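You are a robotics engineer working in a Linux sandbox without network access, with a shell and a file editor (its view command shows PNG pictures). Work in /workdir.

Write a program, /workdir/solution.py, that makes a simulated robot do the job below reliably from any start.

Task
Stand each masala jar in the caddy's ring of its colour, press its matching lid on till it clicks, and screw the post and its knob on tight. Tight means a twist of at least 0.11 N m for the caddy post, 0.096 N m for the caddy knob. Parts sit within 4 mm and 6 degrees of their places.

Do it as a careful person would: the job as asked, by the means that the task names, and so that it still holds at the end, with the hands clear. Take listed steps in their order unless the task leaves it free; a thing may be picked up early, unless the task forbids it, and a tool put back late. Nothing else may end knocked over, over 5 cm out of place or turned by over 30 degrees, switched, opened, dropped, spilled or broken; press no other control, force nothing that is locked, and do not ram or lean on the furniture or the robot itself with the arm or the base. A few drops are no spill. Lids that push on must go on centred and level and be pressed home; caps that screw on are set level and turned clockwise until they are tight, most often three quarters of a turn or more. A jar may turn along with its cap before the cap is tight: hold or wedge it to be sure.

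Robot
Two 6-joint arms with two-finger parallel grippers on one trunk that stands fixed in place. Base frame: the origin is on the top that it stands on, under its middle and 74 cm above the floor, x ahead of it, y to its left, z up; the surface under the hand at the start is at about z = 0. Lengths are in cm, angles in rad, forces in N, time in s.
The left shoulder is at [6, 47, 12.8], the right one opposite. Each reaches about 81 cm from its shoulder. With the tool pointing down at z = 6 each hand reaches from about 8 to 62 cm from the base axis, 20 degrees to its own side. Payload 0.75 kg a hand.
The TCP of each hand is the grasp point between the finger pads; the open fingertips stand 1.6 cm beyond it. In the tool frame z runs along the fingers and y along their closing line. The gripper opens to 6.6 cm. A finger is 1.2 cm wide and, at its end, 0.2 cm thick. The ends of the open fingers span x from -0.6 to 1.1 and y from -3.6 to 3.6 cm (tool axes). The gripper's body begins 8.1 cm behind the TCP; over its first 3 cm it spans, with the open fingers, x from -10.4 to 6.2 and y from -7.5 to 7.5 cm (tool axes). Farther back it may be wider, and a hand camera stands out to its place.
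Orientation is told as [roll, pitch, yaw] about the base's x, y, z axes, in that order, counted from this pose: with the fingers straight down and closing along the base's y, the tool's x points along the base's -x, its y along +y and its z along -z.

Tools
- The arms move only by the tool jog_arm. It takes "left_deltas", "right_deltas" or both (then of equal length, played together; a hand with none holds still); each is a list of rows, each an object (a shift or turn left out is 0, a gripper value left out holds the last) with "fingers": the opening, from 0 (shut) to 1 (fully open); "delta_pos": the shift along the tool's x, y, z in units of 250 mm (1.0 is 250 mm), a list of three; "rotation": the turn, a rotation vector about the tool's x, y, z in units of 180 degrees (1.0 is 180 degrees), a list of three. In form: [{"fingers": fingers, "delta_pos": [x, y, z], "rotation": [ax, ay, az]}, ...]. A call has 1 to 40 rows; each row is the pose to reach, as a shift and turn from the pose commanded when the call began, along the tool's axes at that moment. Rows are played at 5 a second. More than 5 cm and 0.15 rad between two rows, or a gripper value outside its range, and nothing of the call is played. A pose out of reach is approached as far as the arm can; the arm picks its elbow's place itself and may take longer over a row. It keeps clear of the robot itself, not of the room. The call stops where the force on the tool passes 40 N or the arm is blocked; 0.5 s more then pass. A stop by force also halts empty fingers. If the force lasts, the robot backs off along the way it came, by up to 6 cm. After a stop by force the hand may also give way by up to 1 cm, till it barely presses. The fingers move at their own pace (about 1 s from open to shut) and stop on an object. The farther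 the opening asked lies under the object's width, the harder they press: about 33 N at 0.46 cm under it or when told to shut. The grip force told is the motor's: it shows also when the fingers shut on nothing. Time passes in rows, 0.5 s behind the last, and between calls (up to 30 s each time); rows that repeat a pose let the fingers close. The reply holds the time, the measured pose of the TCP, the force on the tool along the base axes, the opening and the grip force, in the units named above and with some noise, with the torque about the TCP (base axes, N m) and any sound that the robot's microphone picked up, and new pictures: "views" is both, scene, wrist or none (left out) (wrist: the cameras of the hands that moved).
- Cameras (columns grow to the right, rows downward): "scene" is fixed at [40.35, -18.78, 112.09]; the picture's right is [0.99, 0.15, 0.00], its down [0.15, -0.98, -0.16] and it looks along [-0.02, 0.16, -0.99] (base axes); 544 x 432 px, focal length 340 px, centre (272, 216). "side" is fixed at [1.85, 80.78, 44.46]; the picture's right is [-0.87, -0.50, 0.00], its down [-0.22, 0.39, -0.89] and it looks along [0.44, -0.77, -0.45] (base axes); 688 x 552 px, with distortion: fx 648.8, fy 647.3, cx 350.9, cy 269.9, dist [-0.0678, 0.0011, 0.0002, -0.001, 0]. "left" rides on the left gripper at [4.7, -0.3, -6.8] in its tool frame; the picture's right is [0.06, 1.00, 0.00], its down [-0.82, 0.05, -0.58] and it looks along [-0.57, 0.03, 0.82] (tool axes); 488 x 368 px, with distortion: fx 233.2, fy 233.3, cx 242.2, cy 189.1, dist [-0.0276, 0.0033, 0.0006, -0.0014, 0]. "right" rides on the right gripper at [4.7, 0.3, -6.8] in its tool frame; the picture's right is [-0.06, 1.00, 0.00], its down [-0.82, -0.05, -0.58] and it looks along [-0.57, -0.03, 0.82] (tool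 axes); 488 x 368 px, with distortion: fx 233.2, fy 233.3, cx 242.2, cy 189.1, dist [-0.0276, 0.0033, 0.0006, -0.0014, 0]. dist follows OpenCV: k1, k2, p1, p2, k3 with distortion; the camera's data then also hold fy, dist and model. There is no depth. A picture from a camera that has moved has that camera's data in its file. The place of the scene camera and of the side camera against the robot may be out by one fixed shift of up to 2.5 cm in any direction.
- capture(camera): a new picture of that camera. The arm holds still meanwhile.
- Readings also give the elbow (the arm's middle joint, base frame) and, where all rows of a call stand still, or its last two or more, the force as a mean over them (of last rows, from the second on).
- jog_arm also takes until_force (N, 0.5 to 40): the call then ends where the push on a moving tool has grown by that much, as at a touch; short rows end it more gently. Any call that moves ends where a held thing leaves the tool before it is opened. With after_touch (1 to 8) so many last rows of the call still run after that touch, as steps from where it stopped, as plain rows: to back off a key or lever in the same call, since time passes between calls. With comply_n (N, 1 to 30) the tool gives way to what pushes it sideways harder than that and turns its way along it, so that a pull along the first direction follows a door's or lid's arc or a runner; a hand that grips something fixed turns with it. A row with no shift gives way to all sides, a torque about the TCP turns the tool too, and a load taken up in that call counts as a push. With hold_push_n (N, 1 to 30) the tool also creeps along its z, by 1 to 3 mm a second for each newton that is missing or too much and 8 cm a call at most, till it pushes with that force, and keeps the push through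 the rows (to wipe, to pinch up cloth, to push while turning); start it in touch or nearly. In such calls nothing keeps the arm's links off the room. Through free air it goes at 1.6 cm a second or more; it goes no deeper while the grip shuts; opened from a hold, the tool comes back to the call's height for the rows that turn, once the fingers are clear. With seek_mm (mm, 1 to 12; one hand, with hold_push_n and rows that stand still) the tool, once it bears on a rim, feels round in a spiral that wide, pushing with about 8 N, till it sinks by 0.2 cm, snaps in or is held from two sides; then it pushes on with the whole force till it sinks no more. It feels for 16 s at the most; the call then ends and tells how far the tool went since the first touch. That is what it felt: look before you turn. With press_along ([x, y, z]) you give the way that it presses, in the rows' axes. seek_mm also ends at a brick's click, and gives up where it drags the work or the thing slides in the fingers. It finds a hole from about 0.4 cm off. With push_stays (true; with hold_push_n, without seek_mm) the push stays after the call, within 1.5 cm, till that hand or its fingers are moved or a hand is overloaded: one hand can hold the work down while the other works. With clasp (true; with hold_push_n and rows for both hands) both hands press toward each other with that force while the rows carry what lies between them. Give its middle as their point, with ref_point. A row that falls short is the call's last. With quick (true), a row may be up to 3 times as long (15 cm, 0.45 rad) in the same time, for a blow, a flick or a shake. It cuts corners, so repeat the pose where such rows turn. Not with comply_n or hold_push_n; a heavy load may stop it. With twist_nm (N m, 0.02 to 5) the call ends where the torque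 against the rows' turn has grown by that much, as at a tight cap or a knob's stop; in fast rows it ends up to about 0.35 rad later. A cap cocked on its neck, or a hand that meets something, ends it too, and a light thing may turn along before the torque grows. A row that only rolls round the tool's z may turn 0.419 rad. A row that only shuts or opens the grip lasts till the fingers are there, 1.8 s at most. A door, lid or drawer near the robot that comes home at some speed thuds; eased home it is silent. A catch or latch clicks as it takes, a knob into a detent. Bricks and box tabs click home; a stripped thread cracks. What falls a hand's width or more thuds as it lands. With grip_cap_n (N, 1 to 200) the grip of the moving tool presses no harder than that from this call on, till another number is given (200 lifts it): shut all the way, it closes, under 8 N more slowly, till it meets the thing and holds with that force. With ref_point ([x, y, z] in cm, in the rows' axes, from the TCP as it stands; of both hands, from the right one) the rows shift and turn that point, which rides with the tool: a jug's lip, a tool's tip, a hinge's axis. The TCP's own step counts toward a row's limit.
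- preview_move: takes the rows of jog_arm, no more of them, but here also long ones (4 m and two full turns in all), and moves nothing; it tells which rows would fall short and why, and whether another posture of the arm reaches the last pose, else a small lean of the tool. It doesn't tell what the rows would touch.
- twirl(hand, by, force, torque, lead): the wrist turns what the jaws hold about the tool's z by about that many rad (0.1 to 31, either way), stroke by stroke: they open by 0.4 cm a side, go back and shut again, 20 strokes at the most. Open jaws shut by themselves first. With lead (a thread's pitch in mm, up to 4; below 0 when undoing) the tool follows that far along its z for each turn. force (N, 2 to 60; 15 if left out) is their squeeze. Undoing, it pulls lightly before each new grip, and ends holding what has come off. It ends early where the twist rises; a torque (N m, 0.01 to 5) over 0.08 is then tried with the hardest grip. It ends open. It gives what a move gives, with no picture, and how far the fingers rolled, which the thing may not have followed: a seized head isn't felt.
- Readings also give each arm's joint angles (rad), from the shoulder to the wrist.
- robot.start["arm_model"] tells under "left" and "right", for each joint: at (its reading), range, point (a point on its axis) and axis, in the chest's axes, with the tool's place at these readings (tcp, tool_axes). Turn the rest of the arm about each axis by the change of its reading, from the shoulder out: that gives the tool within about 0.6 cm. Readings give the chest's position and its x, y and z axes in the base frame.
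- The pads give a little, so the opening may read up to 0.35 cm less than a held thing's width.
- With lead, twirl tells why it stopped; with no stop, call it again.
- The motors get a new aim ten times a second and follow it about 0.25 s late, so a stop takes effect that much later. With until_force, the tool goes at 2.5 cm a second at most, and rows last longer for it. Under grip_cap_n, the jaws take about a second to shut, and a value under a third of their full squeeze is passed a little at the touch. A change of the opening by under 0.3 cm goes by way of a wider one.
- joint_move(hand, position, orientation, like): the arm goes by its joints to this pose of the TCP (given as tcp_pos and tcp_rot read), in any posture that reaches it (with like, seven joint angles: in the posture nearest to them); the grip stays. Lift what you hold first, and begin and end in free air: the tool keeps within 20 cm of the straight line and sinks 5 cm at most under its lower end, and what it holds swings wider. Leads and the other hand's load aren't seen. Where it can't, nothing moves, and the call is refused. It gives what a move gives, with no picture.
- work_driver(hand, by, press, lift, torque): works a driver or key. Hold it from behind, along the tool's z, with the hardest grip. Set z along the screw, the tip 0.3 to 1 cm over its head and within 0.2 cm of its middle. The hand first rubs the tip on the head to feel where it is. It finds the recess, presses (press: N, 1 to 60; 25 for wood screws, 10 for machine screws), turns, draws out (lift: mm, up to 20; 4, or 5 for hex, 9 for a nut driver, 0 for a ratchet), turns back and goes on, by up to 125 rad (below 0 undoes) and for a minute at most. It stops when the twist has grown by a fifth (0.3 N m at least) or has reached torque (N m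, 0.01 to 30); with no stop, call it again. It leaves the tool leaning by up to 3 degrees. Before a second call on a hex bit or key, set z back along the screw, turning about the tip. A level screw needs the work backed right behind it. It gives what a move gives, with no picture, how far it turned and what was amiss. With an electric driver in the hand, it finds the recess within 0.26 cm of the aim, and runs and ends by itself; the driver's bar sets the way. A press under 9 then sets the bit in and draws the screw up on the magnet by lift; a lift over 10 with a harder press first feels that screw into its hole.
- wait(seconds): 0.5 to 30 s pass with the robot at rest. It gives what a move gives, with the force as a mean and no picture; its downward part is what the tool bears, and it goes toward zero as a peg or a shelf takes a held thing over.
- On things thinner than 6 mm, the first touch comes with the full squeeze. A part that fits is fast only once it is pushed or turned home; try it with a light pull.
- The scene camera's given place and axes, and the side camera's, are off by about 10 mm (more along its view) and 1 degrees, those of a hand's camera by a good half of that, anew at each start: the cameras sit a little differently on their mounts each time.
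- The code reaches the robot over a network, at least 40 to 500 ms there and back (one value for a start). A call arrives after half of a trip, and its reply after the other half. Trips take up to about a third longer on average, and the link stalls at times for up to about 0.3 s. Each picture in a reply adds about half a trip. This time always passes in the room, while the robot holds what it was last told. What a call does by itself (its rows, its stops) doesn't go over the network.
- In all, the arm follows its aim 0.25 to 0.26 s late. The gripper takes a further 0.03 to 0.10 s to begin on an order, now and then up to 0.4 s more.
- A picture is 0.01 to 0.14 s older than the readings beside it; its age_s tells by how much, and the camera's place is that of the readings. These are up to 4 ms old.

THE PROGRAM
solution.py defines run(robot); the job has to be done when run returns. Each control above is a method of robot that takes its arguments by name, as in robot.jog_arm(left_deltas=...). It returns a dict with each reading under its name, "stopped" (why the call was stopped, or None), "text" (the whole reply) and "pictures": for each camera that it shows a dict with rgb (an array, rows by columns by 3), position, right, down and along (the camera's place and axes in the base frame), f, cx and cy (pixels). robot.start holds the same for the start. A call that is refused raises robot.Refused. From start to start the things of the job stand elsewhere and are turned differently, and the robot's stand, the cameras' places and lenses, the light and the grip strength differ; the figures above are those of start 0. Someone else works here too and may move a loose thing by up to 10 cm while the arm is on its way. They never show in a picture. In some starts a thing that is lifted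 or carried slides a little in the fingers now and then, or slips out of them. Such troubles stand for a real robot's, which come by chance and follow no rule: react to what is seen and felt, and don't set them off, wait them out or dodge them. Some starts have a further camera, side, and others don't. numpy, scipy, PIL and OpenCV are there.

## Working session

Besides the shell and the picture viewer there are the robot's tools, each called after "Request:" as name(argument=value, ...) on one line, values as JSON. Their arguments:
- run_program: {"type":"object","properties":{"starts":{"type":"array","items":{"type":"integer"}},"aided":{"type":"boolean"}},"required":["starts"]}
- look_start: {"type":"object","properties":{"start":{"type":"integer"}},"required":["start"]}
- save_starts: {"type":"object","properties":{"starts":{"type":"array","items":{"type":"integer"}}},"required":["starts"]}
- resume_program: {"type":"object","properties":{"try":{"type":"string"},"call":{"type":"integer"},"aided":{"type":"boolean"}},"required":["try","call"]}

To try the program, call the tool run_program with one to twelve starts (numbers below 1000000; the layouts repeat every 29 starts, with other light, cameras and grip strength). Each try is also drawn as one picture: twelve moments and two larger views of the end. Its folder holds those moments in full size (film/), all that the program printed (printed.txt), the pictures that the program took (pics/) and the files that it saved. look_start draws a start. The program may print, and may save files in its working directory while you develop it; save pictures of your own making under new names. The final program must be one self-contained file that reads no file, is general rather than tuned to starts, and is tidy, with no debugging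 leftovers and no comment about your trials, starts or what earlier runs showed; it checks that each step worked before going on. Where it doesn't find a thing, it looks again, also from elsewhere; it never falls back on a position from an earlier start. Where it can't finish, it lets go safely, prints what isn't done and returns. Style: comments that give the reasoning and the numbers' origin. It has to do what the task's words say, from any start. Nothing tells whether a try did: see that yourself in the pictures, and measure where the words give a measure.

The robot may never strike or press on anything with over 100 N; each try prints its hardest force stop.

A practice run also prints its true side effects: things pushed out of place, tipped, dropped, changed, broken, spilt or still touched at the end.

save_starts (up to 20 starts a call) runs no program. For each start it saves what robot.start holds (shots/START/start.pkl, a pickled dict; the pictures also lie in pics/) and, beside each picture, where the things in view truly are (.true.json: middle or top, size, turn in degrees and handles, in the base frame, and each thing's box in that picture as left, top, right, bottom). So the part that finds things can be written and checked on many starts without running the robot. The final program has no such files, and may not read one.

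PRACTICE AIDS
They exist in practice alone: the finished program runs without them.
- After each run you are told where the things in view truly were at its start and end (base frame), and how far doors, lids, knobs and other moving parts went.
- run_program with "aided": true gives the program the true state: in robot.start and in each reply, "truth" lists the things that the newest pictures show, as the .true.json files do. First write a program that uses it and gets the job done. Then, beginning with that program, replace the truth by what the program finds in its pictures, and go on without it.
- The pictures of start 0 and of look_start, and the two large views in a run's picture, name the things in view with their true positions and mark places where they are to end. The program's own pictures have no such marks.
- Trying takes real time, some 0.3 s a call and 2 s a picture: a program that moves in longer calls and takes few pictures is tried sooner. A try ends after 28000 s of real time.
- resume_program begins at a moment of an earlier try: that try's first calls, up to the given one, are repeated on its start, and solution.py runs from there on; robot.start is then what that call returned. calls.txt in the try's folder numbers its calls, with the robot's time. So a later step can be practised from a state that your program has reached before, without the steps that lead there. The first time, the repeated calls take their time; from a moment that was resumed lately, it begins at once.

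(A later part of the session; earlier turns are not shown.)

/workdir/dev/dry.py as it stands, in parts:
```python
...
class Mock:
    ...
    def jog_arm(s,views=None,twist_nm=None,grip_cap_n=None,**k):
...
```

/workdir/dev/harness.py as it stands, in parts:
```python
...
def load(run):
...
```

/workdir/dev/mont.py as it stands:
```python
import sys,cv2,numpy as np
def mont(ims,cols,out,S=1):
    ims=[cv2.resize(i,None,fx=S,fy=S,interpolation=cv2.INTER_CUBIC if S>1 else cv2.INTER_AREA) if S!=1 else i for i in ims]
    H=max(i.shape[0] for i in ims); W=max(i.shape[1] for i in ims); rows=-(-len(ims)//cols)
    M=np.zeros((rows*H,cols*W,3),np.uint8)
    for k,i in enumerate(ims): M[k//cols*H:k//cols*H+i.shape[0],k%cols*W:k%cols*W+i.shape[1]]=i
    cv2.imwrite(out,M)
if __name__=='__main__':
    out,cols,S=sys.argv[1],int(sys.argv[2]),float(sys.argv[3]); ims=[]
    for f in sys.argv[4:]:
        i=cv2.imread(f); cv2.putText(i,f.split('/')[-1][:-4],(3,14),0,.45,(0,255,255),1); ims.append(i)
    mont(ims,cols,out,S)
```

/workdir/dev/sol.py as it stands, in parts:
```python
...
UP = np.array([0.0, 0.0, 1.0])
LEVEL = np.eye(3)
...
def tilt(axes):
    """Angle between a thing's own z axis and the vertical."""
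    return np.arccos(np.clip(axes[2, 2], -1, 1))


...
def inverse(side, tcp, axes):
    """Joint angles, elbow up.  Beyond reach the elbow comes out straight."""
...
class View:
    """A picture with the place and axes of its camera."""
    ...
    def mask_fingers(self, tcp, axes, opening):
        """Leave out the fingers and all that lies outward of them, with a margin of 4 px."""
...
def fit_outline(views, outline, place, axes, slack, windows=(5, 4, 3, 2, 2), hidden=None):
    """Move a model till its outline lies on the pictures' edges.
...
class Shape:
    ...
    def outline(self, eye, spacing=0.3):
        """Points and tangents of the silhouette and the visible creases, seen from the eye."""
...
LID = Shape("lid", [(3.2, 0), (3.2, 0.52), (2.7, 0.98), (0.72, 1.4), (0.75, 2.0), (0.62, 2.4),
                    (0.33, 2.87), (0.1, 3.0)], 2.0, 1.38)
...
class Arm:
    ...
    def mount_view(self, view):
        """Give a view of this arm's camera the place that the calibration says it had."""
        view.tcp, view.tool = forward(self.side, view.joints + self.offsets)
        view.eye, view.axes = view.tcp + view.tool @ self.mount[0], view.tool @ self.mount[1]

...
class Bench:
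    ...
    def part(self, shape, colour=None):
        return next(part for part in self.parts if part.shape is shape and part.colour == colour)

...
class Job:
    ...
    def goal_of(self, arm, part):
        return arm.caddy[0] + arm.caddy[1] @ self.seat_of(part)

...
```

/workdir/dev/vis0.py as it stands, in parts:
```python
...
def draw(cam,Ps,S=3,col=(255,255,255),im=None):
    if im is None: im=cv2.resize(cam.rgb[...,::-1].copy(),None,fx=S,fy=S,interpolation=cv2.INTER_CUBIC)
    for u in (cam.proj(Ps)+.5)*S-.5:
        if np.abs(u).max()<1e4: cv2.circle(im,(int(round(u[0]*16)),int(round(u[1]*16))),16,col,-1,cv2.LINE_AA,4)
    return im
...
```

Request:
resume_program(try="052_start1006", call=256, aided=true)

```text
start 1006: the program ran to its end; ended at 495 s after 2 calls; force stops 0; side effects: none; picture: runs/054_start1006/film.png
truly, at the start (base frame, cm): spice caddy middle [39.6, -6.5, 1.5], turned -90.0 degrees; masala jar middle [37.1, -27.5, 3.6], turned -90.0 degrees; masala jar middle [46.1, 22.0, 3.6], turned -6.0 degrees; masala jar middle [63.5, 22.7, 3.2], turned 105.0 degrees; masala jar middle [58.7, -42.0, 3.2], turned 54.0 degrees; masala jar middle [45.5, 31.4, 3.6], turned -71.0 degrees; masala jar middle [26.7, -58.2, 3.2], turned 103.0 degrees; masala jar middle [14.6, 21.3, 3.2], turned 18.0 degrees; masala jar middle [29.6, -28.6, 3.6], turned -4.0 degrees; masala jar lid middle [11.4, 31.4, 1.5], turned 75.0 degrees; masala jar lid middle [27.3, -37.0, 1.9], turned -90.0 degrees; masala jar lid middle [45.9, -47.4, 1.9], turned -4.0 degrees; masala jar lid middle [32.3, 45.0, 1.5], turned 157.0 degrees; masala jar lid middle [41.1, -37.0, 1.9], turned 93.0 degrees; masala jar lid middle [27.3, 33.5, 1.9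], turned -90.0 degrees; masala jar lid middle [12.1, -34.5, 1.5], turned -21.0 degrees
truly, at the end (base frame, cm): spice caddy middle [39.6, -6.5, 1.5], turned -90.0 degrees; masala jar middle [48.7, -6.5, 4.4], turned -48.0 degrees; masala jar middle [46.1, -12.9, 4.4], turned -86.0 degrees; masala jar middle [39.6, -15.7, 4.4], turned 17.0 degrees; masala jar middle [33.1, -12.9, 4.4], turned 171.0 degrees; masala jar middle [30.5, -6.6, 4.4], turned -135.0 degrees; masala jar middle [33.1, 0.0, 4.4], turned -176.0 degrees; masala jar middle [39.6, 2.6, 4.4], turned 35.0 degrees; masala jar middle [46.1, -0.2, 4.4], turned 5.0 degrees; masala jar lid middle [48.7, -6.5, 8.6], turned 40.0 degrees; masala jar lid middle [27.3, -37.0, 1.9], turned -90.0 degrees; masala jar lid middle [45.9, -47.4, 1.9], turned -4.0 degrees; masala jar lid middle [32.3, 45.0, 1.5], turned 157.0 degrees; masala jar lid middle [41.1, -37.0, 1.9], turned 93.0 degrees; masala jar lid middle [27.3, 33.5, 1.9], turned -90.0 degrees; masala jar lid middle [12.1, -34.5, 1.5], turned -21.0 degrees
t: 492.1
left_tcp_pos: [35.57, 46.55, 22.81]
left_tcp_rot: [-0.084, 0.021, 0.005]
left_force: [1.1, -0.2, -0.8]
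left_mean force: [1.62, -0.04, -0.03]
left_ft_torque: [-0.04, 0.06, 0.0]
left_width: 3.25
left_grip_force: 0.1
left_joint angles: [-0.04, -0.195, 0.0, 1.789, 0.082, 1.574, -0.037]
left_elbow: [6.01, 47.08, 43.63]
right_tcp_pos: [47.76, -7.73, 12.52]
right_tcp_rot: [-0.009, -0.15, 0.775]
right_force: [1.3, 1.1, -2.8]
right_mean force: [1.13, 1.14, -2.56]
right_ft_torque: [0.07, -0.08, -0.02]
right_width: 3.22
right_grip_force: 0.1
right_joint angles: [0.757, 0.726, 0.0, 0.813, -0.005, 1.454, -0.019]
right_elbow: [23.43, -30.49, 31.29]
right joints allow a turn about the tool's z of: [2.967, -2.967]
chest position: [0.0, -0.01, 12.8]
chest axes: [[1.0, 0.0, 0.0], [0.0, 1.0, 0.0], [0.0, 0.0, 1.0]]
spice caddy [39.6, -6.5, 1.5] 0
masala jar [48.7, -6.5, 4.4] 0
masala jar [46.1, -12.9, 4.4] 0
masala jar [39.6, -15.7, 4.4] 0
masala jar [33.1, -12.9, 4.4] 0
masala jar [30.5, -6.6, 4.4] 0
masala jar [33.1, 0.0, 4.4] 0
masala jar [39.6, 2.6, 4.4] 0
masala jar [46.1, -0.2, 4.4] 0
masala jar lid [48.7, -6.5, 8.6] 0
masala jar lid [27.3, -37.0, 1.9] 0
masala jar lid [45.9, -47.4, 1.9] 0
masala jar lid [32.3, 45.0, 1.5] 0
masala jar lid [41.1, -37.0, 1.9] 0
masala jar lid [27.3, 33.5, 1.9] 0
masala jar lid [12.1, -34.5, 1.5] 0
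[[35.56, 46.55, 22.82], [1.7, -0.2, 0.4], [1.13, 0.02, 0.07], 0.1, [47.78, -7.73, 12.58], [1.1, 1.1, -2.5], [0.93, 0.86, -2.86], 0.0]
[[35.56, 46.55, 22.82], [1.5, 0.1, -0.1], [1.31, 0.04, 0.02], 0.0, [47.79, -7.72, 12.67], [1.7, 1.5, -2.1], [1.26, 1.48, -2.3], 0.1]
spice caddy [39.6, -6.5, 1.5] 0
masala jar [48.7, -6.5, 4.4] 0
masala jar [46.1, -12.9, 4.4] 0
masala jar [39.6, -15.7, 4.4] 0
masala jar [33.1, -12.9, 4.4] 0
masala jar [30.5, -6.6, 4.4] 0
masala jar [33.1, 0.0, 4.4] 0
masala jar [39.6, 2.6, 4.4] 0
masala jar [46.1, -0.2, 4.4] 0
masala jar lid [48.7, -6.5, 8.6] 0
masala jar lid [27.3, -37.0, 1.9] 0
masala jar lid [45.9, -47.4, 1.9] 0
masala jar lid [32.3, 45.0, 1.5] 0
masala jar lid [41.1, -37.0, 1.9] 0
masala jar lid [27.3, 33.5, 1.9] 0
masala jar lid [12.1, -34.5, 1.5] 0
```

```bash
cd /workdir/runs; grep -h -c "" 05[013]_start*/replies.txt | paste -sd+ | bc; grep -i "reach\|short\|blocked" 04[4-9]_start*/replies.txt 05[013]_start*/replies.txt | cut -c1-420 | head -40
```

```text
044_start128/replies.txt:345 t=647.2 pick jog_arm {'left_deltas': 3} | [12.25, 36.17, 10.39] [0.026, -0.588, 2.781] F[0.0, -0.7, 2.0] T[0.09, 0.1, -0.03] w3.58 g0.1 | left hand out of reach, approached as far as the arm can: row 3 (row 3: the arm would meet the robot's body; short by 1.3 cm and 0.0 rad)
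044_start128/replies.txt:346 t=648.0 pick jog_arm {'left_deltas': 1} | [12.21, 36.16, 10.38] [0.026, -0.588, 2.777] F[0.2, 0.3, 2.3] T[0.03, 0.08, -0.03] w3.58 g0.1 | left hand out of reach, approached as far as the arm can: row 1 (row 1: the arm would meet the robot's body; short by 1.9 cm and 0.0 rad)
044_start128/replies.txt:347 t=648.8 pick jog_arm {'left_deltas': 1} | [12.21, 36.16, 10.37] [0.026, -0.588, 2.777] F[0.5, -0.3, 2.8] T[0.05, 0.07, -0.05] w3.58 g0.1 | left hand out of reach, approached as far as the arm can: row 1 (row 1: the arm would meet the robot's body; short by 1.9 cm and 0.0 rad)
044_start128/replies.txt:355 t=660.6 pick jog_arm {'left_deltas': 3} | [12.2, 36.37, 10.53] [0.025, -0.585, 2.785] F[0.7, -0.8, 1.1] T[0.08, 0.15, 0.0] w3.57 g0.1 | left hand out of reach, approached as far as the arm can: row 3 (row 3: the arm would meet the robot's body; short by 1.5 cm and 0.0 rad)
044_start128/replies.txt:356 t=661.4 pick jog_arm {'left_deltas': 2} | [12.19, 36.38, 10.51] [0.025, -0.585, 2.785] F[0.1, 0.2, 2.6] T[0.1, 0.1, -0.02] w3.57 g0.0 | left hand out of reach, approached as far as the arm can: row 1 (row 1: the arm would meet the robot's body; short by 1.1 cm and 0.0 rad)
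044_start128/replies.txt:357 t=662.2 pick jog_arm {'left_deltas': 2} | [12.18, 36.38, 10.5] [0.024, -0.587, 2.786] F[-0.3, 0.0, 2.3] T[0.09, 0.11, -0.04] w3.57 g0.1 | left hand out of reach, approached as far as the arm can: row 1 (row 1: the arm would meet the robot's body; short by 1.1 cm and 0.0 rad)
044_start128/replies.txt:366 t=682.0 pick jog_arm {'left_deltas': 3} | [11.87, 36.43, 10.07] [0.037, -0.567, 1.38] F[-0.3, 0.2, 2.7] T[0.12, 0.06, 0.07] w3.56 g0.0 | left hand out of reach, approached as far as the arm can: row 3 (row 3: the arm would meet the robot's body; short by 0.9 cm and 0.0 rad)
044_start128/replies.txt:367 t=682.8 pick jog_arm {'left_deltas': 1} | [11.87, 36.44, 10.05] [0.037, -0.567, 1.38] F[-0.2, -1.2, 2.4] T[0.15, 0.1, 0.06] w3.56 g0.0 | left hand out of reach, approached as far as the arm can: row 1 (row 1: the arm would meet the robot's body; short by 1.7 cm and 0.017 rad)
044_start128/replies.txt:368 t=683.6 pick jog_arm {'left_deltas': 1} | [11.87, 36.45, 10.04] [0.037, -0.569, 1.38] F[0.1, -1.0, 2.4] T[0.13, 0.06, 0.05] w3.56 g0.0 | left hand out of reach, approached as far as the arm can: row 1 (row 1: the arm would meet the robot's body; short by 1.7 cm and 0.017 rad)
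046_start128/replies.txt:345 t=643.4 pick jog_arm {'left_deltas': 3} | [11.87, 36.59, 10.1] [-0.019, 0.185, -1.051] F[0.4, 0.7, 2.7] T[0.18, 0.02, -0.03] w3.58 g0.3 | left hand out of reach, approached as far as the arm can: row 3 (row 3: the arm would meet the robot's body; short by 1.5 cm and 0.0 rad)
046_start128/replies.txt:346 t=644.2 pick jog_arm {'left_deltas': 2} | [11.86, 36.6, 10.09] [-0.019, 0.185, -1.051] F[0.4, 0.7, 2.0] T[0.13, 0.05, -0.03] w3.58 g0.0 | left hand out of reach, approached as far as the arm can: row 1 (row 1: the arm would meet the robot's body; short by 1.1 cm and 0.0 rad)
046_start128/replies.txt:347 t=645.0 pick jog_arm {'left_deltas': 2} | [11.86, 36.6, 10.08] [-0.019, 0.185, -1.051] F[-0.2, 0.6, 2.4] T[0.13, 0.08, 0.01] w3.58 g0.1 | left hand out of reach, approached as far as the arm can: row 1 (row 1: the arm would meet the robot's body; short by 1.0 cm and 0.0 rad)
047_start128/replies.txt:345 t=642.6 pick jog_arm {'left_deltas': 3} | [11.8, 36.6, 10.04] [-0.017, 0.182, -1.052] F[0.3, 0.7, 2.7] T[0.15, 0.06, -0.01] w3.57 g0.3 | left hand out of reach, approached as far as the arm can: row 3 (row 3: the arm would meet the robot's body; short by 1.5 cm and 0.0 rad)
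047_start128/replies.txt:346 t=643.5 pick jog_arm {'left_deltas': 2} | [11.8, 36.6, 10.02] [-0.017, 0.182, -1.052] F[0.0, 0.9, 1.4] T[0.11, 0.09, -0.01] w3.57 g0.1 | left hand out of reach, approached as far as the arm can: row 1 (row 1: the arm would meet the robot's body; short by 1.1 cm and 0.0 rad)
047_start128/replies.txt:347 t=644.2 pick jog_arm {'left_deltas': 2} | [11.79, 36.61, 10.01] [-0.017, 0.182, -1.052] F[0.0, -0.1, 1.8] T[0.09, 0.09, 0.01] w3.57 g0.0 | left hand out of reach, approached as far as the arm can: row 1 (row 1: the arm would meet the robot's body; short by 1.0 cm and 0.0 rad)
049_start129/replies.txt:221 t=422.8 press_lid jog_arm {'left_deltas': 5, 'views': 'wrist'} | [44.14, -1.57, 12.13] [-0.045, -0.213, -0.885] F[-2.8, 3.3, -0.3] T[-0.12, -0.06, -0.01] w3.24 g0.0 | left hand out of reach, approached as far as the arm can: row 1 (row 1: the arm is stretched; short by 1.9 cm and 0.052 rad)
049_start157/replies.txt:385 t=715.4 pick jog_arm {'left_deltas': 3} | [11.76, 36.51, 10.09] [-0.016, 0.178, -1.023] F[0.5, 0.5, 2.4] T[0.14, 0.05, -0.03] w3.6 g0.0 | left hand out of reach, approached as far as the arm can: row 3 (row 3: the arm would meet the robot's body; short by 1.4 cm and 0.0 rad)
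049_start157/replies.txt:386 t=716.3 pick jog_arm {'left_deltas': 2} | [11.75, 36.52, 10.07] [-0.017, 0.178, -1.023] F[0.2, 0.9, 2.2] T[0.09, 0.04, 0.0] w3.6 g0.0 | left hand out of reach, approached as far as the arm can: row 1 (row 1: the arm would meet the robot's body; short by 1.1 cm and 0.0 rad)
049_start157/replies.txt:387 t=717.2 pick jog_arm {'left_deltas': 2} | [11.75, 36.53, 10.06] [-0.017, 0.178, -1.023] F[-0.2, 0.3, 1.9] T[0.16, 0.06, -0.02] w3.6 g0.0 | left hand out of reach, approached as far as the arm can: row 1 (row 1: the arm would meet the robot's body; short by 1.0 cm and 0.0 rad)
051_start215/replies.txt:378 t=776.6 pick jog_arm {'left_deltas': 3} | [11.86, 36.69, 10.16] [-0.017, 0.178, -1.042] F[0.1, 0.1, 2.5] T[0.1, 0.13, 0.01] w3.55 g0.0 | left hand out of reach, approached as far as the arm can: row 3 (row 3: the arm would meet the robot's body; short by 1.7 cm and 0.0 rad)
051_start215/replies.txt:379 t=777.6 pick jog_arm {'left_deltas': 2} | [11.86, 36.7, 10.14] [-0.017, 0.178, -1.042] F[-0.9, 0.4, 2.1] T[0.1, 0.09, 0.01] w3.55 g0.0 | left hand out of reach, approached as far as the arm can: row 1 (row 1: the arm would meet the robot's body; short by 1.2 cm and 0.0 rad)
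051_start215/replies.txt:380 t=778.6 pick jog_arm {'left_deltas': 2} | [11.85, 36.71, 10.13] [-0.017, 0.18, -1.042] F[0.0, -1.2, 2.5] T[0.12, 0.08, 0.06] w3.55 g0.0 | left hand out of reach, approached as far as the arm can: row 1 (row 1: the arm would meet the robot's body; short by 1.1 cm and 0.0 rad)bash: bc: command not found
```

```bash
cd /workdir/runs; cat 05[013]_start*/replies.txt | awk -F'|' '{print $3}' | sed 's/[0-9.]\+/N/g' | sort | uniq -c | sort -rn | cut -c1-330 | head -30; grep -i "eas" 05[013]_start*/replies.txt | cut -c1-450 | head -12
```

```text
  11355  
    467  stops so far: N, the hardest at N N
    168  heard: snap
     25  stopped in row N (left hand): the torque grew by the amount asked; the commanded pose is now the measured one
     17  stopped in row N (right hand): the torque grew by the amount asked; the commanded pose is now the measured one
      8  heard: snap / stops so far: N, the hardest at N N
      3  left hand out of reach, approached as far as the arm can: row N (row N: the arm would meet the robot's body; short by N cm and N rad)
      2  stops so far: N, the hardest at N N / stopped in row N (left hand): the torque grew by the amount asked; the commanded pose is now the measured one
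      1  stops so far: N, the hardest at N N / stopped in row N (left hand): the force on the tool passed its limit at N N (the readings are from after the stop); the commanded pose is now the measured one
      1  stopped in row N (right hand): the held thing left the tool; the commanded pose is now the measured one
050_start129/replies.txt:394 t=777.2 screw jog_arm {'left_deltas': 34, 'twist_nm': 0.09} | [34.67, -1.3, 10.04] [-0.017, 0.016, -0.127] F[-1.5, 3.9, 0.4] T[-0.18, -0.06, -0.04] w1.69 g21.5 | stopped in row 13 (left hand): the torque grew by the amount asked; the commanded pose is now the measured one
050_start129/replies.txt:501 t=1027.2 screw jog_arm {'right_deltas': 34, 'twist_nm': 0.09} | [35.02, -2.45, 16.07] [0.019, -0.025, 3.066] F[2.4, 4.5, 3.1] T[-0.17, 0.09, -0.14] w3.64 g21.7 | stopped in row 4 (right hand): the torque grew by the amount asked; the commanded pose is now the measured one
050_start130/replies.txt:414 t=772.2 screw jog_arm {'left_deltas': 34, 'twist_nm': 0.09} | [39.86, 3.29, 10.06] [0.063, -0.073, -0.093] F[-0.9, 1.2, -0.1] T[0.0, -0.09, -0.19] w1.65 g32.8 | stopped in row 12 (left hand): the torque grew by the amount asked; the commanded pose is now the measured one
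050_start130/replies.txt:527 t=1030.8 screw jog_arm {'left_deltas': 34, 'twist_nm': 0.09} | [39.42, 3.8, 15.43] [0.064, -0.066, -0.049] F[1.2, -1.9, 2.2] T[0.02, 0.11, -0.17] w3.63 g33.1 | stopped in row 12 (left hand): the torque grew by the amount asked; the commanded pose is now the measured one
050_start200/replies.txt:417 t=963.1 screw jog_arm {'right_deltas': 34, 'twist_nm': 0.09} | [39.64, -6.01, 9.85] [-0.058, 0.023, 1.901] F[-1.2, -1.9, -0.1] T[0.16, -0.02, -0.11] w1.62 g31.8 | stopped in row 10 (right hand): the torque grew by the amount asked; the commanded pose is now the measured one
050_start200/replies.txt:529 t=1252.8 screw jog_arm {'right_deltas': 34, 'twist_nm': 0.09} | [39.62, -5.91, 15.27] [-0.031, 0.051, 2.436] F[4.5, 5.8, 7.2] T[-0.28, 0.17, -0.17] w3.62 g31.8 | stopped in row 7 (right hand): the torque grew by the amount asked; the commanded pose is now the measured one
050_start201/replies.txt:399 t=787.7 screw jog_arm {'left_deltas': 34, 'twist_nm': 0.09} | [39.86, 4.19, 10.36] [0.009, 0.036, -0.062] F[1.8, -1.4, 2.8] T[-0.12, 0.04, -0.12] w1.66 g33.4 | stopped in row 12 (left hand): the torque grew by the amount asked; the commanded pose is now the measured one
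050_start201/replies.txt:509 t=1063.4 screw jog_arm {'left_deltas': 34, 'twist_nm': 0.09} | [39.78, 4.21, 15.39] [0.036, 0.018, 0.672] F[2.3, -2.1, 1.8] T[0.1, 0.15, -0.19] w3.6 g32.7 | stopped in row 7 (left hand): the torque grew by the amount asked; the commanded pose is now the measured one
050_start202/replies.txt:402 t=735.8 screw jog_arm {'left_deltas': 34, 'twist_nm': 0.09} | [37.23, 3.51, 9.76] [-0.026, -0.031, -0.043] F[-0.7, 1.7, -0.3] T[0.06, -0.02, -0.19] w1.66 g33.0 | stopped in row 13 (left hand): the torque grew by the amount asked; the commanded pose is now the measured one
050_start202/replies.txt:510 t=992.3 screw jog_arm {'left_deltas': 34, 'twist_nm': 0.09} | [37.18, 3.45, 15.09] [-0.031, -0.011, 0.655] F[-0.3, 0.6, 1.8] T[0.06, 0.09, -0.16] w3.64 g33.6 | stopped in row 7 (left hand): the torque grew by the amount asked; the commanded pose is now the measured one
050_start203/replies.txt:62 t=162.0 pick jog_arm {'left_deltas': 1} | [41.89, 34.77, 8.47] [-0.031, -0.499, 0.316] F[0.5, -0.5, 4.9] T[0.24, 0.3, 0.01] w6.63 g0.1 | stops so far: 1, the hardest at 40 N / stopped in row 1 (left hand): the force on the tool passed its limit at 40 N (the readings are from after the stop); the commanded pose is now the measured one
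050_start203/replies.txt:398 t=859.4 screw jog_arm {'left_deltas': 34, 'twist_nm': 0.09} | [37.64, 3.3, 10.06] [-0.049, -0.011, -0.23] F[3.5, -4.1, 5.7] T[0.19, 0.08, -0.16] w1.66 g33.8 | stops so far: 1, the hardest at 40 N / stopped in row 13 (left hand): the torque grew by the amount asked; the commanded pose is now the measured one
```

```bash
cd /workdir/runs; sed -n 222,244p 052_start1007/calls.txt | tr '\n' ';'; echo; sed -n 372,397p 052_start1007/calls.txt | tr '\n' ';'; echo; sed -n 238,262p 052_start1006/calls.txt | tr '\n' ';'; echo;  sed -n 255,278p 052_start1005/calls.txt | tr '\n' ';'
```

```text
222 410.1 s jog_arm;223 410.9 s jog_arm;224 411.7 s jog_arm;225 412.5 s jog_arm;226 413.3 s jog_arm;227 414.0 s jog_arm;228 414.8 s jog_arm;229 415.5 s jog_arm;230 416.3 s jog_arm;231 417.1 s jog_arm;232 417.8 s jog_arm;233 418.6 s jog_arm;234 419.4 s jog_arm;235 420.1 s jog_arm;236 420.9 s jog_arm;237 421.9 s jog_arm;238 422.9 s jog_arm;239 423.7 s jog_arm;240 424.9 s jog_arm;241 425.8 s jog_arm;242 427.0 s jog_arm;243 427.8 s joint_move;244 431.8 s jog_arm;
372 643.8 s jog_arm;373 644.7 s jog_arm;374 645.9 s jog_arm;375 647.1 s jog_arm;376 647.8 s jog_arm;377 649.0 s jog_arm;378 653.5 s jog_arm;379 655.0 s jog_arm;380 655.8 s jog_arm;381 656.7 s jog_arm;382 658.1 s jog_arm;383 659.3 s jog_arm;384 666.4 s jog_arm;385 671.2 s jog_arm;386 672.5 s jog_arm;387 673.7 s jog_arm;388 674.9 s jog_arm;389 675.7 s jog_arm;390 676.8 s jog_arm;391 679.5 s jog_arm;392 680.2 s jog_arm;393 681.2 s jog_arm;394 682.2 s jog_arm;395 683.1 s jog_arm;396 683.9 s joint_move;397 688.1 s jog_arm;
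238 468.5 s jog_arm;239 469.4 s jog_arm;240 470.4 s jog_arm;241 474.9 s jog_arm;242 477.0 s jog_arm;243 478.3 s jog_arm;244 479.4 s jog_arm;245 480.3 s jog_arm;246 481.2 s jog_arm;247 482.1 s jog_arm;248 483.0 s jog_arm;249 483.9 s jog_arm;250 484.8 s jog_arm;251 485.6 s jog_arm;252 486.7 s jog_arm;253 487.6 s jog_arm;254 488.5 s jog_arm;255 490.4 s jog_arm;256 492.1 s jog_arm;257 493.0 s jog_arm;258 494.3 s jog_arm;259 495.4 s jog_arm;260 496.7 s jog_arm;261 497.6 s joint_move;262 500.1 s jog_arm;
255 465.9 s jog_arm;256 467.1 s jog_arm;257 471.9 s jog_arm;258 474.0 s jog_arm;259 475.2 s jog_arm;260 476.8 s jog_arm;261 477.7 s jog_arm;262 478.5 s jog_arm;263 479.3 s jog_arm;264 480.1 s jog_arm;265 480.9 s jog_arm;266 481.7 s jog_arm;267 482.5 s jog_arm;268 483.3 s jog_arm;269 484.1 s jog_arm;270 484.9 s jog_arm;271 485.6 s jog_arm;272 486.4 s jog_arm;273 487.6 s jog_arm;274 488.4 s jog_arm;275 489.4 s jog_arm;276 491.0 s jog_arm;277 491.8 s joint_move;278 495.6 s jog_arm;
```

```bash
cd /workdir; cat > solution.py <<'EOF'
def show(r):
    print([l for l in r["text"].split("\n") if not l.startswith(("left","chest"))])
def run(robot):
    show(robot.start)
    for t in robot.start.get("truth") or []:
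        if t["centre"][0] > 44 and t["centre"][2] > 4: print(t["name"], t["centre"], t.get("tilt"))
    show(robot.jog_arm(right_deltas=[{"fingers":0.49}]))
    show(robot.jog_arm(right_deltas=[{"delta_pos":[0,0,-0.08*k]} for k in (1,2,3,4,4,4)]))
EOF
awk '/trip blue lid/{c++} c>=1' runs/053_start1007/detail.txt | grep -B3 -A32 "press_lid" | head -80
```

```text
  [231] steer r -2.31 t 0.05 z -0.04 ang 0.010 F [-0.7, 0.2, 0.2]
  [232] steer r -2.31 t 0.05 z -0.07 ang 0.010 F [-0.5, 1.0, 0.6]
  true lid-jar [-1.5  1.8  5.2] thought [-1.777  1.756  1.352] tilt 0
[232 t=406.3] press_lid left  
  [233] steer r -2.04 t 0.04 z 0.45 ang 0.015 F [-0.8, 0.7, 2.7]
  [234] steer r -1.81 t -0.00 z 0.47 ang 0.023 F [-0.8, 0.5, 5.4]
  [235] steer r -1.83 t -0.01 z 0.47 ang 0.023 F [-1.8, 1.4, 10.3]
  [236] steer r -1.95 t -0.04 z 0.50 ang 0.019 F [-0.4, 0.3, 11.8]
  [237] steer r -2.07 t -0.04 z 0.47 ang 0.012 F [-1.3, 1.2, 15.3]
  [238] steer r -2.00 t -0.03 z 0.47 ang 0.017 F [-0.7, 1.9, 17.3]
  [239] steer r -1.97 t -0.05 z 0.26 ang 0.015 F [-0.2, -0.3, 20.2]
  [240] steer r -1.94 t -0.06 z 0.49 ang 0.016 F [-1.9, 1.6, 22.0]
  [241] steer r -1.88 t -0.05 z 0.46 ang 0.018 F [0.1, -0.7, 27.1]
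  TROUBLE in press_lid the blue lid did not click
  TROUBLE in trip the blue lid did not click
[241 t=413.2] recover
[243 t=415.1] put_down left  
  [244] load: d [-0.043  0.025 -0.273] turn [-0.629  0.681  0.   ] foot [ 0.699 -0.002  2.916] at [15.954 -0.22   3.875]
  [245] steer r -0.40 t 0.10 z -0.54 ang 0.042 F [-0.9, 5.6, -0.5]
  [246] steer r 0.05 t 0.01 z 0.03 ang 0.006 F [-1.4, 5.5, 0.3]
  [247] steer r 0.10 t 0.08 z 0.26 ang 0.007 F [-0.8, 3.8, 2.9]
  [249] fit refit: d [-0.094 -0.054 -0.035] turn [0. 0. 0.] sup 0.88 n 89
[249 t=424.3] trip blue lid
[249 t=424.3] plan blue lid
  plan right lean 0.35 yaws 1.36 0.82 from [16.017  0.038  0.165] wait None
[250 t=430.3] pick right blue lid 
  [251] fit refit: d [ 0.046  0.103 -0.19 ] turn [0. 0. 0.] sup 0.82 n 82
  [253] steer r 0.11 t -0.14 z 0.09 ang 0.010 F [-1.3, -3.0, 0.4]
  [253] fit refit: d [-0.002 -0.081  0.039] turn [ 0. -0. -0.] sup 0.85 n 86
  [254] steer r 0.32 t -0.11 z 0.34 ang 0.007 F [0.3, 1.2, 1.2]
  [255] steer r 0.04 t -0.06 z 0.04 ang 0.008 F [0.4, 1.3, 2.5]
  width 1.38 grip 20.1
[256 t=439.9] bring_over right 
  [257] load: d [-0.027  0.003  0.109] turn [ 0.161 -1.962 -0.   ] foot [0.886 0.003 3.144] at [44.252  3.668 12.632]
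  [257] fit fit_caddy: d [0.105 0.073 0.052] turn [-0.     0.     0.216] sup 0.72 n 222
  [257] fit bring_over: d [-0.076 -0.019 -0.011] turn [ 0. -0. -0.] sup 0.89 n 67
  [259] steer r -0.02 t -0.07 z -0.51 ang 0.017 F [7.0, 6.6, 1.3]
  [259] load: d [-0.004  0.024 -0.007] turn [-0.002 -0.026  0.   ] foot [0.882 0.027 3.137] at [48.992 -1.063  8.229]
  [259] fit fit_caddy: d [ 0.01  -0.008 -0.024] turn [-0.     0.     0.141] sup 0.73 n 160
  [260] steer r -0.02 t 0.02 z -0.33 ang 0.011 F [9.7, 10.0, 2.6]
  true lid-jar [ 0.  -0.1  4.6] thought [ 0.005 -0.059  1.118] tilt 0
[260 t=447.7] press_lid right  
  [261] steer r 0.09 t 0.05 z 0.40 ang 0.003 F [8.9, 9.0, 3.9]
  [262] steer r -0.03 t 0.07 z 0.15 ang 0.002 F [6.8, 7.1, 2.7]
  [263] steer r 0.06 t 0.10 z 0.33 ang 0.006 F [7.6, 6.8, 4.9] heard: snap
  [263] steer r 0.06 t 0.10 z 0.50 ang 0.006 F [7.6, 6.8, 4.9] heard: snap
  [263] steer r 0.06 t 0.10 z 0.50 ang 0.006 F [7.6, 6.8, 4.9] heard: snap
  [263] steer r 0.06 t 0.10 z 0.50 ang 0.006 F [7.6, 6.8, 4.9] heard: snap
  [263] steer r 0.06 t 0.10 z 0.50 ang 0.006 F [7.6, 6.8, 4.9] heard: snap
  [263] steer r 0.06 t 0.10 z 0.50 ang 0.006 F [7.6, 6.8, 4.9] heard: snap
  [263] steer r 0.06 t 0.10 z 0.50 ang 0.006 F [7.6, 6.8, 4.9] heard: snap
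  [263] steer r 0.06 t 0.10 z 0.50 ang 0.006 F [7.6, 6.8, 4.9] heard: snap
  [263] steer r 0.06 t 0.10 z 0.50 ang 0.006 F [7.6, 6.8, 4.9] heard: snap
  [263] steer r 0.06 t 0.10 z 0.50 ang 0.006 F [7.6, 6.8, 4.9] heard: snap
  [263] steer r 0.06 t 0.10 z 0.50 ang 0.006 F [7.6, 6.8, 4.9] heard: snap
  [263] steer r 0.06 t 0.10 z 0.50 ang 0.006 F [7.6, 6.8, 4.9] heard: snap
  [263] steer r 0.06 t 0.10 z 0.50 ang 0.006 F [7.6, 6.8, 4.9] heard: snap
[265 t=452.7] check_seat right blue lid 
  [265] fit fit_caddy: d [0.021 0.051 0.012] turn [-0.     0.    -0.008] sup 0.64 n 197
  [265] fit check_seat: d [0.094 0.051 0.079] turn [0.249 0.156 0.   ] sup 0.85 n 86
  seat off [-0.032  0.095  0.   ] tilt 0.0 true [48.8, -1.5, 8.6] tilt 0
[265 t=452.7] recover
[265 t=452.7] trip red lid
[265 t=452.7] plan red lid
  plan left lean 0.18 yaws -0.90 -0.80 from [27.493 19.688  0.2  ] wait None
[266 t=458.3] pick left red lid 
  [267] fit refit: d [-0.013  0.116  0.006] turn [ 0.  0. -0.] sup 0.79 n 77
  [269] steer r 0.07 t 0.03 z -0.07 ang 0.007 F [0.7, -0.5, 2.0]
  [269] fit refit: d [-0.037 -0.005  0.144] turn [ 0.  0. -0.] sup 0.81 n 75
  [270] steer r 0.09 t 0.03 z 0.12 ang 0.007 F [0.7, -0.4, 3.2]
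  [271] steer r 0.03 t 0.02 z -0.08 ang 0.007 F [0.8, -0.9, 1.6]
  width 1.34 grip 20.5
[272 t=466.9] bring_over left 
  [273] load: d [-0.003 -0.014 -0.066] turn [-0.393  0.949  0.   ] foot [ 0.623 -0.014  2.973] at [52.783 10.331 12.598]
--
  [275] fit fit_caddy: d [-0.057  0.046  0.175] turn [-0.     0.     0.071] sup 0.59 n 165
  [276] steer r 0.00 t -0.00 z -0.00 ang 0.011 F [9.3, -8.7, 0.6]
  true lid-jar [ 2.8 -6.4  4.2] thought [ 0.086 -0.059  1.075] tilt 0
[276 t=474.6] press_lid left  
  [277] steer r 0.02 t -0.01 z 0.21 ang 0.005 F [7.8, -7.7, 2.3]
```

Request:
resume_program(try="052_start1006", call=254, aided=true)

```text
start 1006: the program ran to its end; ended at 492 s after 2 calls; force stops 0; side effects: none; picture: runs/055_start1006/film.png
truly, at the start (base frame, cm): spice caddy middle [39.6, -6.5, 1.5], turned -90.0 degrees; masala jar middle [37.1, -27.5, 3.6], turned -90.0 degrees; masala jar middle [46.1, 22.0, 3.6], turned -6.0 degrees; masala jar middle [63.5, 22.7, 3.2], turned 105.0 degrees; masala jar middle [58.7, -42.0, 3.2], turned 54.0 degrees; masala jar middle [45.5, 31.4, 3.6], turned -71.0 degrees; masala jar middle [26.7, -58.2, 3.2], turned 103.0 degrees; masala jar middle [14.6, 21.3, 3.2], turned 18.0 degrees; masala jar middle [29.6, -28.6, 3.6], turned -4.0 degrees; masala jar lid middle [11.4, 31.4, 1.5], turned 75.0 degrees; masala jar lid middle [27.3, -37.0, 1.9], turned -90.0 degrees; masala jar lid middle [45.9, -47.4, 1.9], turned -4.0 degrees; masala jar lid middle [32.3, 45.0, 1.5], turned 157.0 degrees; masala jar lid middle [41.1, -37.0, 1.9], turned 93.0 degrees; masala jar lid middle [27.3, 33.5, 1.9], turned -90.0 degrees; masala jar lid middle [12.1, -34.5, 1.5], turned -21.0 degrees
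truly, at the end (base frame, cm): spice caddy middle [39.6, -6.5, 1.5], turned -90.0 degrees; masala jar middle [48.7, -6.5, 4.4], turned -46.0 degrees; masala jar middle [46.1, -12.9, 4.4], turned -86.0 degrees; masala jar middle [39.6, -15.7, 4.4], turned 17.0 degrees; masala jar middle [33.1, -12.9, 4.4], turned 171.0 degrees; masala jar middle [30.5, -6.6, 4.4], turned -135.0 degrees; masala jar middle [33.1, 0.0, 4.4], turned -176.0 degrees; masala jar middle [39.6, 2.6, 4.4], turned 35.0 degrees; masala jar middle [46.1, -0.2, 4.4], turned 5.0 degrees; masala jar lid middle [48.7, -6.5, 8.6], turned 42.0 degrees; masala jar lid middle [27.3, -37.0, 1.9], turned -90.0 degrees; masala jar lid middle [45.9, -47.4, 1.9], turned -4.0 degrees; masala jar lid middle [32.3, 45.0, 1.5], turned 157.0 degrees; masala jar lid middle [41.1, -37.0, 1.9], turned 93.0 degrees; masala jar lid middle [27.3, 33.5, 1.9], turned -90.0 degrees; masala jar lid middle [12.1, -34.5, 1.5], turned -21.0 degrees
['t: 488.5', 'right_tcp_pos: [48.65, -6.15, 10.15]', 'right_tcp_rot: [-0.01, -0.178, 0.775]', 'right_force: [2.7, 3.1, 24.0]', 'right_ft_torque: [-0.03, 0.12, -0.02]', 'right_width: 1.35', 'right_grip_force: 33.1', 'right_joint angles: [0.766, 0.791, 0.0, 0.775, -0.009, 1.398, -0.007]', 'right_elbow: [24.44, -29.45, 29.65]', "right joints allow a turn about the tool's z of: [2.967, -2.967]", 'heard: snap']
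masala jar [48.6, -6.4, 4.4] 1
masala jar [46.1, -12.9, 4.4] 0
masala jar [46.1, -0.2, 4.4] 0
masala jar lid [48.7, -6.4, 8.5] 1
['t: 490.4', 'right_tcp_pos: [48.59, -6.23, 10.24]', 'right_tcp_rot: [-0.011, -0.174, 0.777]', 'right_force: [-5.4, -5.4, -1.9]', 'right_mean force: [-5.08, -5.19, -1.44]', 'right_ft_torque: [0.08, -0.08, -0.03]', 'right_width: 3.25', 'right_grip_force: 0.0', 'right_joint angles: [0.766, 0.789, 0.0, 0.775, -0.009, 1.403, -0.009]', 'right_elbow: [24.44, -29.45, 29.65]', "right hand out of reach, approached as far as the arm can: row 1 (row 1: the arm can't take that pose from this posture; short by 0.0 cm and 0.07 rad)", "right joints allow a turn about the tool's z of: [2.967, -2.967]"]
['t: 492.3', 'right_tcp_pos: [47.2, -8.12, 13.09]', 'right_tcp_rot: [-0.011, -0.152, 0.777]', 'right_force: [0.3, 0.6, -2.8]', 'right_mean force: [0.8, 0.75, -2.54]', 'right_ft_torque: [0.08, -0.11, 0.01]', 'right_width: 3.25', 'right_grip_force: 0.0', 'right_joint angles: [0.759, 0.688, 0.0, 0.864, -0.007, 1.44, -0.017]', 'right_elbow: [23.16, -30.64, 32.49]', "right joints allow a turn about the tool's z of: [2.967, -2.967]"]
```

```bash
cd /workdir; grep -n -B42 "TROUBLE in press_lid" runs/053_start1007/detail.txt | head -36; echo; grep -B40 "TROUBLE in press_lid" runs/051_start215/detail.txt
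```

```text
287-  [212] steer r -0.05 t 0.01 z -0.04 ang 0.010 F [0.1, 0.6, 1.8]
288-  [213] steer r 0.06 t 0.03 z 0.08 ang 0.010 F [0.3, 0.6, 4.3]
289-[215 t=378.9] check_seat right orange jar 
290-  [215] fit fit_caddy: d [-0.002  0.028  0.035] turn [ 0.    -0.     0.094] sup 0.77 n 402
291-  [215] fit check_seat: d [-0.012 -0.145 -0.124] turn [-2.428  0.347 -0.   ] sup 0.88 n 70
292-  seat off [-0.026 -0.11   0.   ] tilt 0.0 true [33.1, -7.9, 4.4] tilt 0
293-[215 t=378.9] recover
294-[215 t=378.9] trip blue lid
295-[215 t=378.9] plan blue lid
296-  plan left lean 0.45 yaws -0.32 -0.84 from [56.246 30.337  0.2  ] wait None
297-[216 t=385.4] pick left blue lid 
298-  [217] fit refit: d [-0.023 -0.085 -0.203] turn [-0.  0. -0.] sup 0.81 n 80
299-  [219] steer r 0.37 t -0.07 z 0.42 ang 0.015 F [-0.8, 0.0, 1.6]
300-  [219] fit refit: d [-0.051 -0.045  0.006] turn [ 0. -0. -0.] sup 0.83 n 80
301-  [220] steer r 0.31 t 0.13 z -0.08 ang 0.009 F [1.3, -0.4, 1.1]
302-  [221] steer r -0.05 t -0.03 z -0.45 ang 0.004 F [3.4, -0.3, 0.5]
303-  [222] steer r 0.01 t -0.02 z 0.70 ang 0.006 F [0.3, -0.7, 2.5]
304-  [223] steer r 0.01 t -0.04 z 0.00 ang 0.006 F [1.2, -1.0, 1.5]
305-  width 1.4 grip 19.9
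306-[224 t=394.9] bring_over left 
307-  [225] load: d [-0.4   -0.012  0.258] turn [  0.564 -13.58   -0.   ] foot [ 0.748 -0.012  3.192] at [53.128  6.365 12.187]
308-  [225] fit fit_caddy: d [ 0.107 -0.036 -0.104] turn [ 0.     0.    -0.281] sup 0.66 n 134
309-  [225] fit bring_over: d [-0.038  0.108  0.062] turn [-0. -0. -0.] sup 0.60 n 40
310-  [227] steer r -2.39 t -0.06 z -0.04 ang 0.004 F [-2.3, 3.3, -0.5]
311-  [227] load: d [-0.005 -0.015 -0.003] turn [ 0.001 -0.145 -0.   ] foot [ 0.742 -0.027  3.189] at [47.366  0.612  8.471]
312-  [227] fit fit_caddy: d [ 0.126 -0.051  0.213] turn [-0.     0.     0.149] sup 0.61 n 118
313-  [228] steer r -2.36 t 0.04 z 0.23 ang 0.008 F [-1.0, 0.9, 0.9]
314-  [229] steer r -2.36 t 0.04 z -0.02 ang 0.008 F [0.1, 1.1, 2.3]
315-  [230] steer r -2.31 t 0.04 z -0.04 ang 0.010 F [0.1, -0.2, 0.7]
316-  [231] steer r -2.31 t 0.05 z -0.04 ang 0.010 F [-0.7, 0.2, 0.2]
317-  [232] steer r -2.31 t 0.05 z -0.07 ang 0.010 F [-0.5, 1.0, 0.6]
318-  true lid-jar [-1.5  1.8  5.2] thought [-1.777  1.756  1.352] tilt 0
319-[232 t=406.3] press_lid left  
320-  [233] steer r -2.04 t 0.04 z 0.45 ang 0.015 F [-0.8, 0.7, 2.7]
321-  [234] steer r -1.81 t -0.00 z 0.47 ang 0.023 F [-0.8, 0.5, 5.4]
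322-  [235] steer r -1.83 t -0.01 z 0.47 ang 0.023 F [-1.8, 1.4, 10.3]

  [201] steer r -0.04 t -0.20 z 0.09 ang 0.003 F [0.1, 0.8, 1.5]
  [202] steer r -0.03 t -0.07 z -0.05 ang 0.005 F [1.6, 0.7, 1.8]
[202 t=427.9] stand_jar right  
  [203] steer r 0.05 t 0.03 z 0.05 ang 0.006 F [1.0, 1.5, 2.4]
  [204] steer r -0.00 t 0.06 z 0.03 ang 0.006 F [0.7, -0.3, 2.3]
  [205] steer r -0.02 t 0.05 z -0.04 ang 0.006 F [-0.4, 1.2, 2.1]
  [206] steer r 0.01 t 0.07 z 0.03 ang 0.006 F [0.5, 0.5, 1.8]
[208 t=435.2] check_seat right orange jar 
  [208] fit fit_caddy: d [ 0.019 -0.054 -0.026] turn [-0.   -0.   -0.02] sup 0.71 n 345
  [208] fit check_seat: d [ 0.012 -0.066  0.102] turn [-0.028  0.472 -0.   ] sup 1.00 n 90
  seat off [-0.091 -0.004  0.   ] tilt 0.0 
[208 t=435.2] recover
[208 t=435.2] trip red lid
[208 t=435.2] plan red lid
  plan left lean 0.35 yaws -1.48 -1.02 from [ 8.852 16.87   0.2  ] wait None
[209 t=442.6] pick left red lid 
  [210] fit refit: d [ 0.01   0.012 -0.165] turn [0. 0. 0.] sup 0.84 n 84
  [212] steer r 0.08 t 0.06 z -0.01 ang 0.008 F [-0.1, 0.3, 3.0]
  [212] fit refit: d [0.003 0.01  0.044] turn [-0.  0. -0.] sup 0.85 n 81
  [213] steer r 0.09 t 0.02 z 0.07 ang 0.007 F [1.0, 0.3, 2.7]
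  [214] steer r 0.06 t -0.03 z -0.07 ang 0.007 F [1.8, -0.5, 2.2]
  width 1.37 grip 23.8
[215 t=453.6] bring_over left 
  [216] load: d [-0.001 -0.005  0.054] turn [-0.051 -0.517  0.   ] foot [ 0.906 -0.005  2.989] at [44.91   0.23  12.293]
  [216] fit fit_caddy: d [0.02  0.075 0.045] turn [-0.     0.     0.546] sup 0.67 n 159
  [216] fit bring_over: d [0.004 0.062 0.032] turn [ 0. -0. -0.] sup 0.93 n 67
  [218] steer r -0.02 t -0.09 z -0.25 ang 0.004 F [3.2, -3.9, 1.9]
  [218] load: d [-0.001  0.    -0.002] turn [-0.002 -0.028  0.   ] foot [ 0.905 -0.004  2.987] at [38.683 -5.878  8.49 ]
  [218] fit fit_caddy: d [0.036 0.002 0.072] turn [ 0.     0.    -0.745] sup 0.59 n 150
  [219] steer r -0.04 t 0.01 z 0.40 ang 0.006 F [-1.2, 1.5, 0.9]
[219 t=463.3] press_lid left  
  [220] steer r 0.11 t 0.04 z 0.32 ang 0.012 F [0.7, -0.3, 1.9]
  [221] steer r 0.25 t 0.06 z 0.34 ang 0.022 F [2.5, -4.1, 11.7]
  [222] steer r 0.18 t 0.01 z 0.49 ang 0.018 F [-3.6, 3.8, 6.2]
  [223] steer r 0.16 t -0.01 z 0.48 ang 0.017 F [-2.1, 2.8, 9.8]
  [224] steer r 0.15 t 0.01 z 0.48 ang 0.014 F [-0.2, 0.8, 12.5]
  [225] steer r 0.19 t 0.05 z 0.46 ang 0.023 F [0.0, -0.9, 17.4]
  [226] steer r 0.16 t 0.01 z 0.50 ang 0.020 F [-2.2, 4.6, 16.5]
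  [227] steer r 0.14 t -0.04 z 0.48 ang 0.014 F [-3.6, 3.5, 17.6]
  [228] steer r 0.23 t 0.02 z 0.43 ang 0.016 F [3.5, -3.9, 28.2]
  TROUBLE in press_lid the red lid did not click
```

```bash
cd /workdir; cat > dev/t70.py <<'EOF'
import sys,json; sys.path.insert(0,'/workdir/dev')
from watch import *
from PIL import Image
job=pickle.load(open('runs/053_start1006/state_264.pkl','rb'))
def view(n,side,opening):
    arm=job.arms[side=='right']; b='runs/052_start1006/pics/%03d_%s'%(n,side)
    p=json.load(open(b+'.json')); p['rgb']=np.array(Image.open(b+'.png').convert('RGB'))
    v=View(p); ax=v.axes@arm.given_mount[1].T; tcp=v.eye-ax@arm.given_mount[0]
    v.joints=inverse(side,tcp,ax); arm.mount_view(v); v.mask_fingers(v.tcp,v.tool,opening); return arm,v
ims=[]
for n,side,o in [(257,'left',3.3),(281,'right',1.4),(283,'right',1.4),(297,'right',3.3),(303,'right',6.6),(305,'right',3.3),(310,'right',3.3),(319,'right',1.4),(321,'right',1.4),(337,'right',3.3),(338,'right',6.6),(339,'right',6.6)]:
    arm,v=view(n,side,o); part=job.bench.part(LID,'red'); g=job.goal_of(arm,part)
    fs=[fit_outline([v],LID.outline,g+dz*UP,LEVEL,[.4,.4,.4,.1,.1,0],(8,6,5,4,3,2,2)) for dz in (0,.4,.8)]
    f=max(fs,key=lambda f:f.support)
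    print(n,'tcp',v.tcp,'red off',f.place-g,'tilt %.1f'%np.degrees(tilt(f.axes)),'sup %.2f'%f.support,f.count)
    ims.append(draw(v,g+LID.outline(v.eye-g)[0],1,(0,255,255)))
from mont import mont
mont(ims,4,'/tmp/m.png',0.9)
EOF
rm -f /tmp/m.png; python3 dev/t70.py
```

```text
257 tcp [44.612  0.241 16.293] red off [ 0.062 -0.092  0.035] tilt 2.6 sup 0.76 77
281 tcp [ 54.003 -12.06   15.49 ] red off [ 0.077  0.4   -0.337] tilt 4.9 sup 0.85 46
283 tcp [48.348 -6.609 11.522] red off [ 0.085 -0.028  0.169] tilt 5.6 sup 0.73 24
297 tcp [47.618 -7.979 12.43 ] red off [0.096 0.181 0.028] tilt 6.7 sup 0.83 20
303 tcp [47.611 -7.607 16.263] red off [ 0.084  0.004 -0.006] tilt 4.6 sup 1.00 64
305 tcp [48.559 -6.498 12.894] red off [0.091 0.008 0.049] tilt 4.9 sup 0.86 43
310 tcp [47.737 -7.242 14.683] red off [ 0.116 -0.076  0.115] tilt 5.1 sup 0.94 47
319 tcp [45.701 -1.916 14.813] red off [ 0.13  -0.04   0.231] tilt 5.0 sup 0.39 29
321 tcp [39.609  1.95  10.905] red off [-0.253  0.259 -0.223] tilt 1.8 sup 0.26 5
337 tcp [39.648  0.458 15.924] red off [-0.081  0.347  0.583] tilt 2.0 sup 0.26 10
338 tcp [39.011  0.56  17.981] red off [-0.744 -0.149  1.342] tilt 6.0 sup 0.40 40
339 tcp [37.603  1.505 18.899] red off [-0.503  0.307  0.513] tilt 13.5 sup 0.47 46
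```

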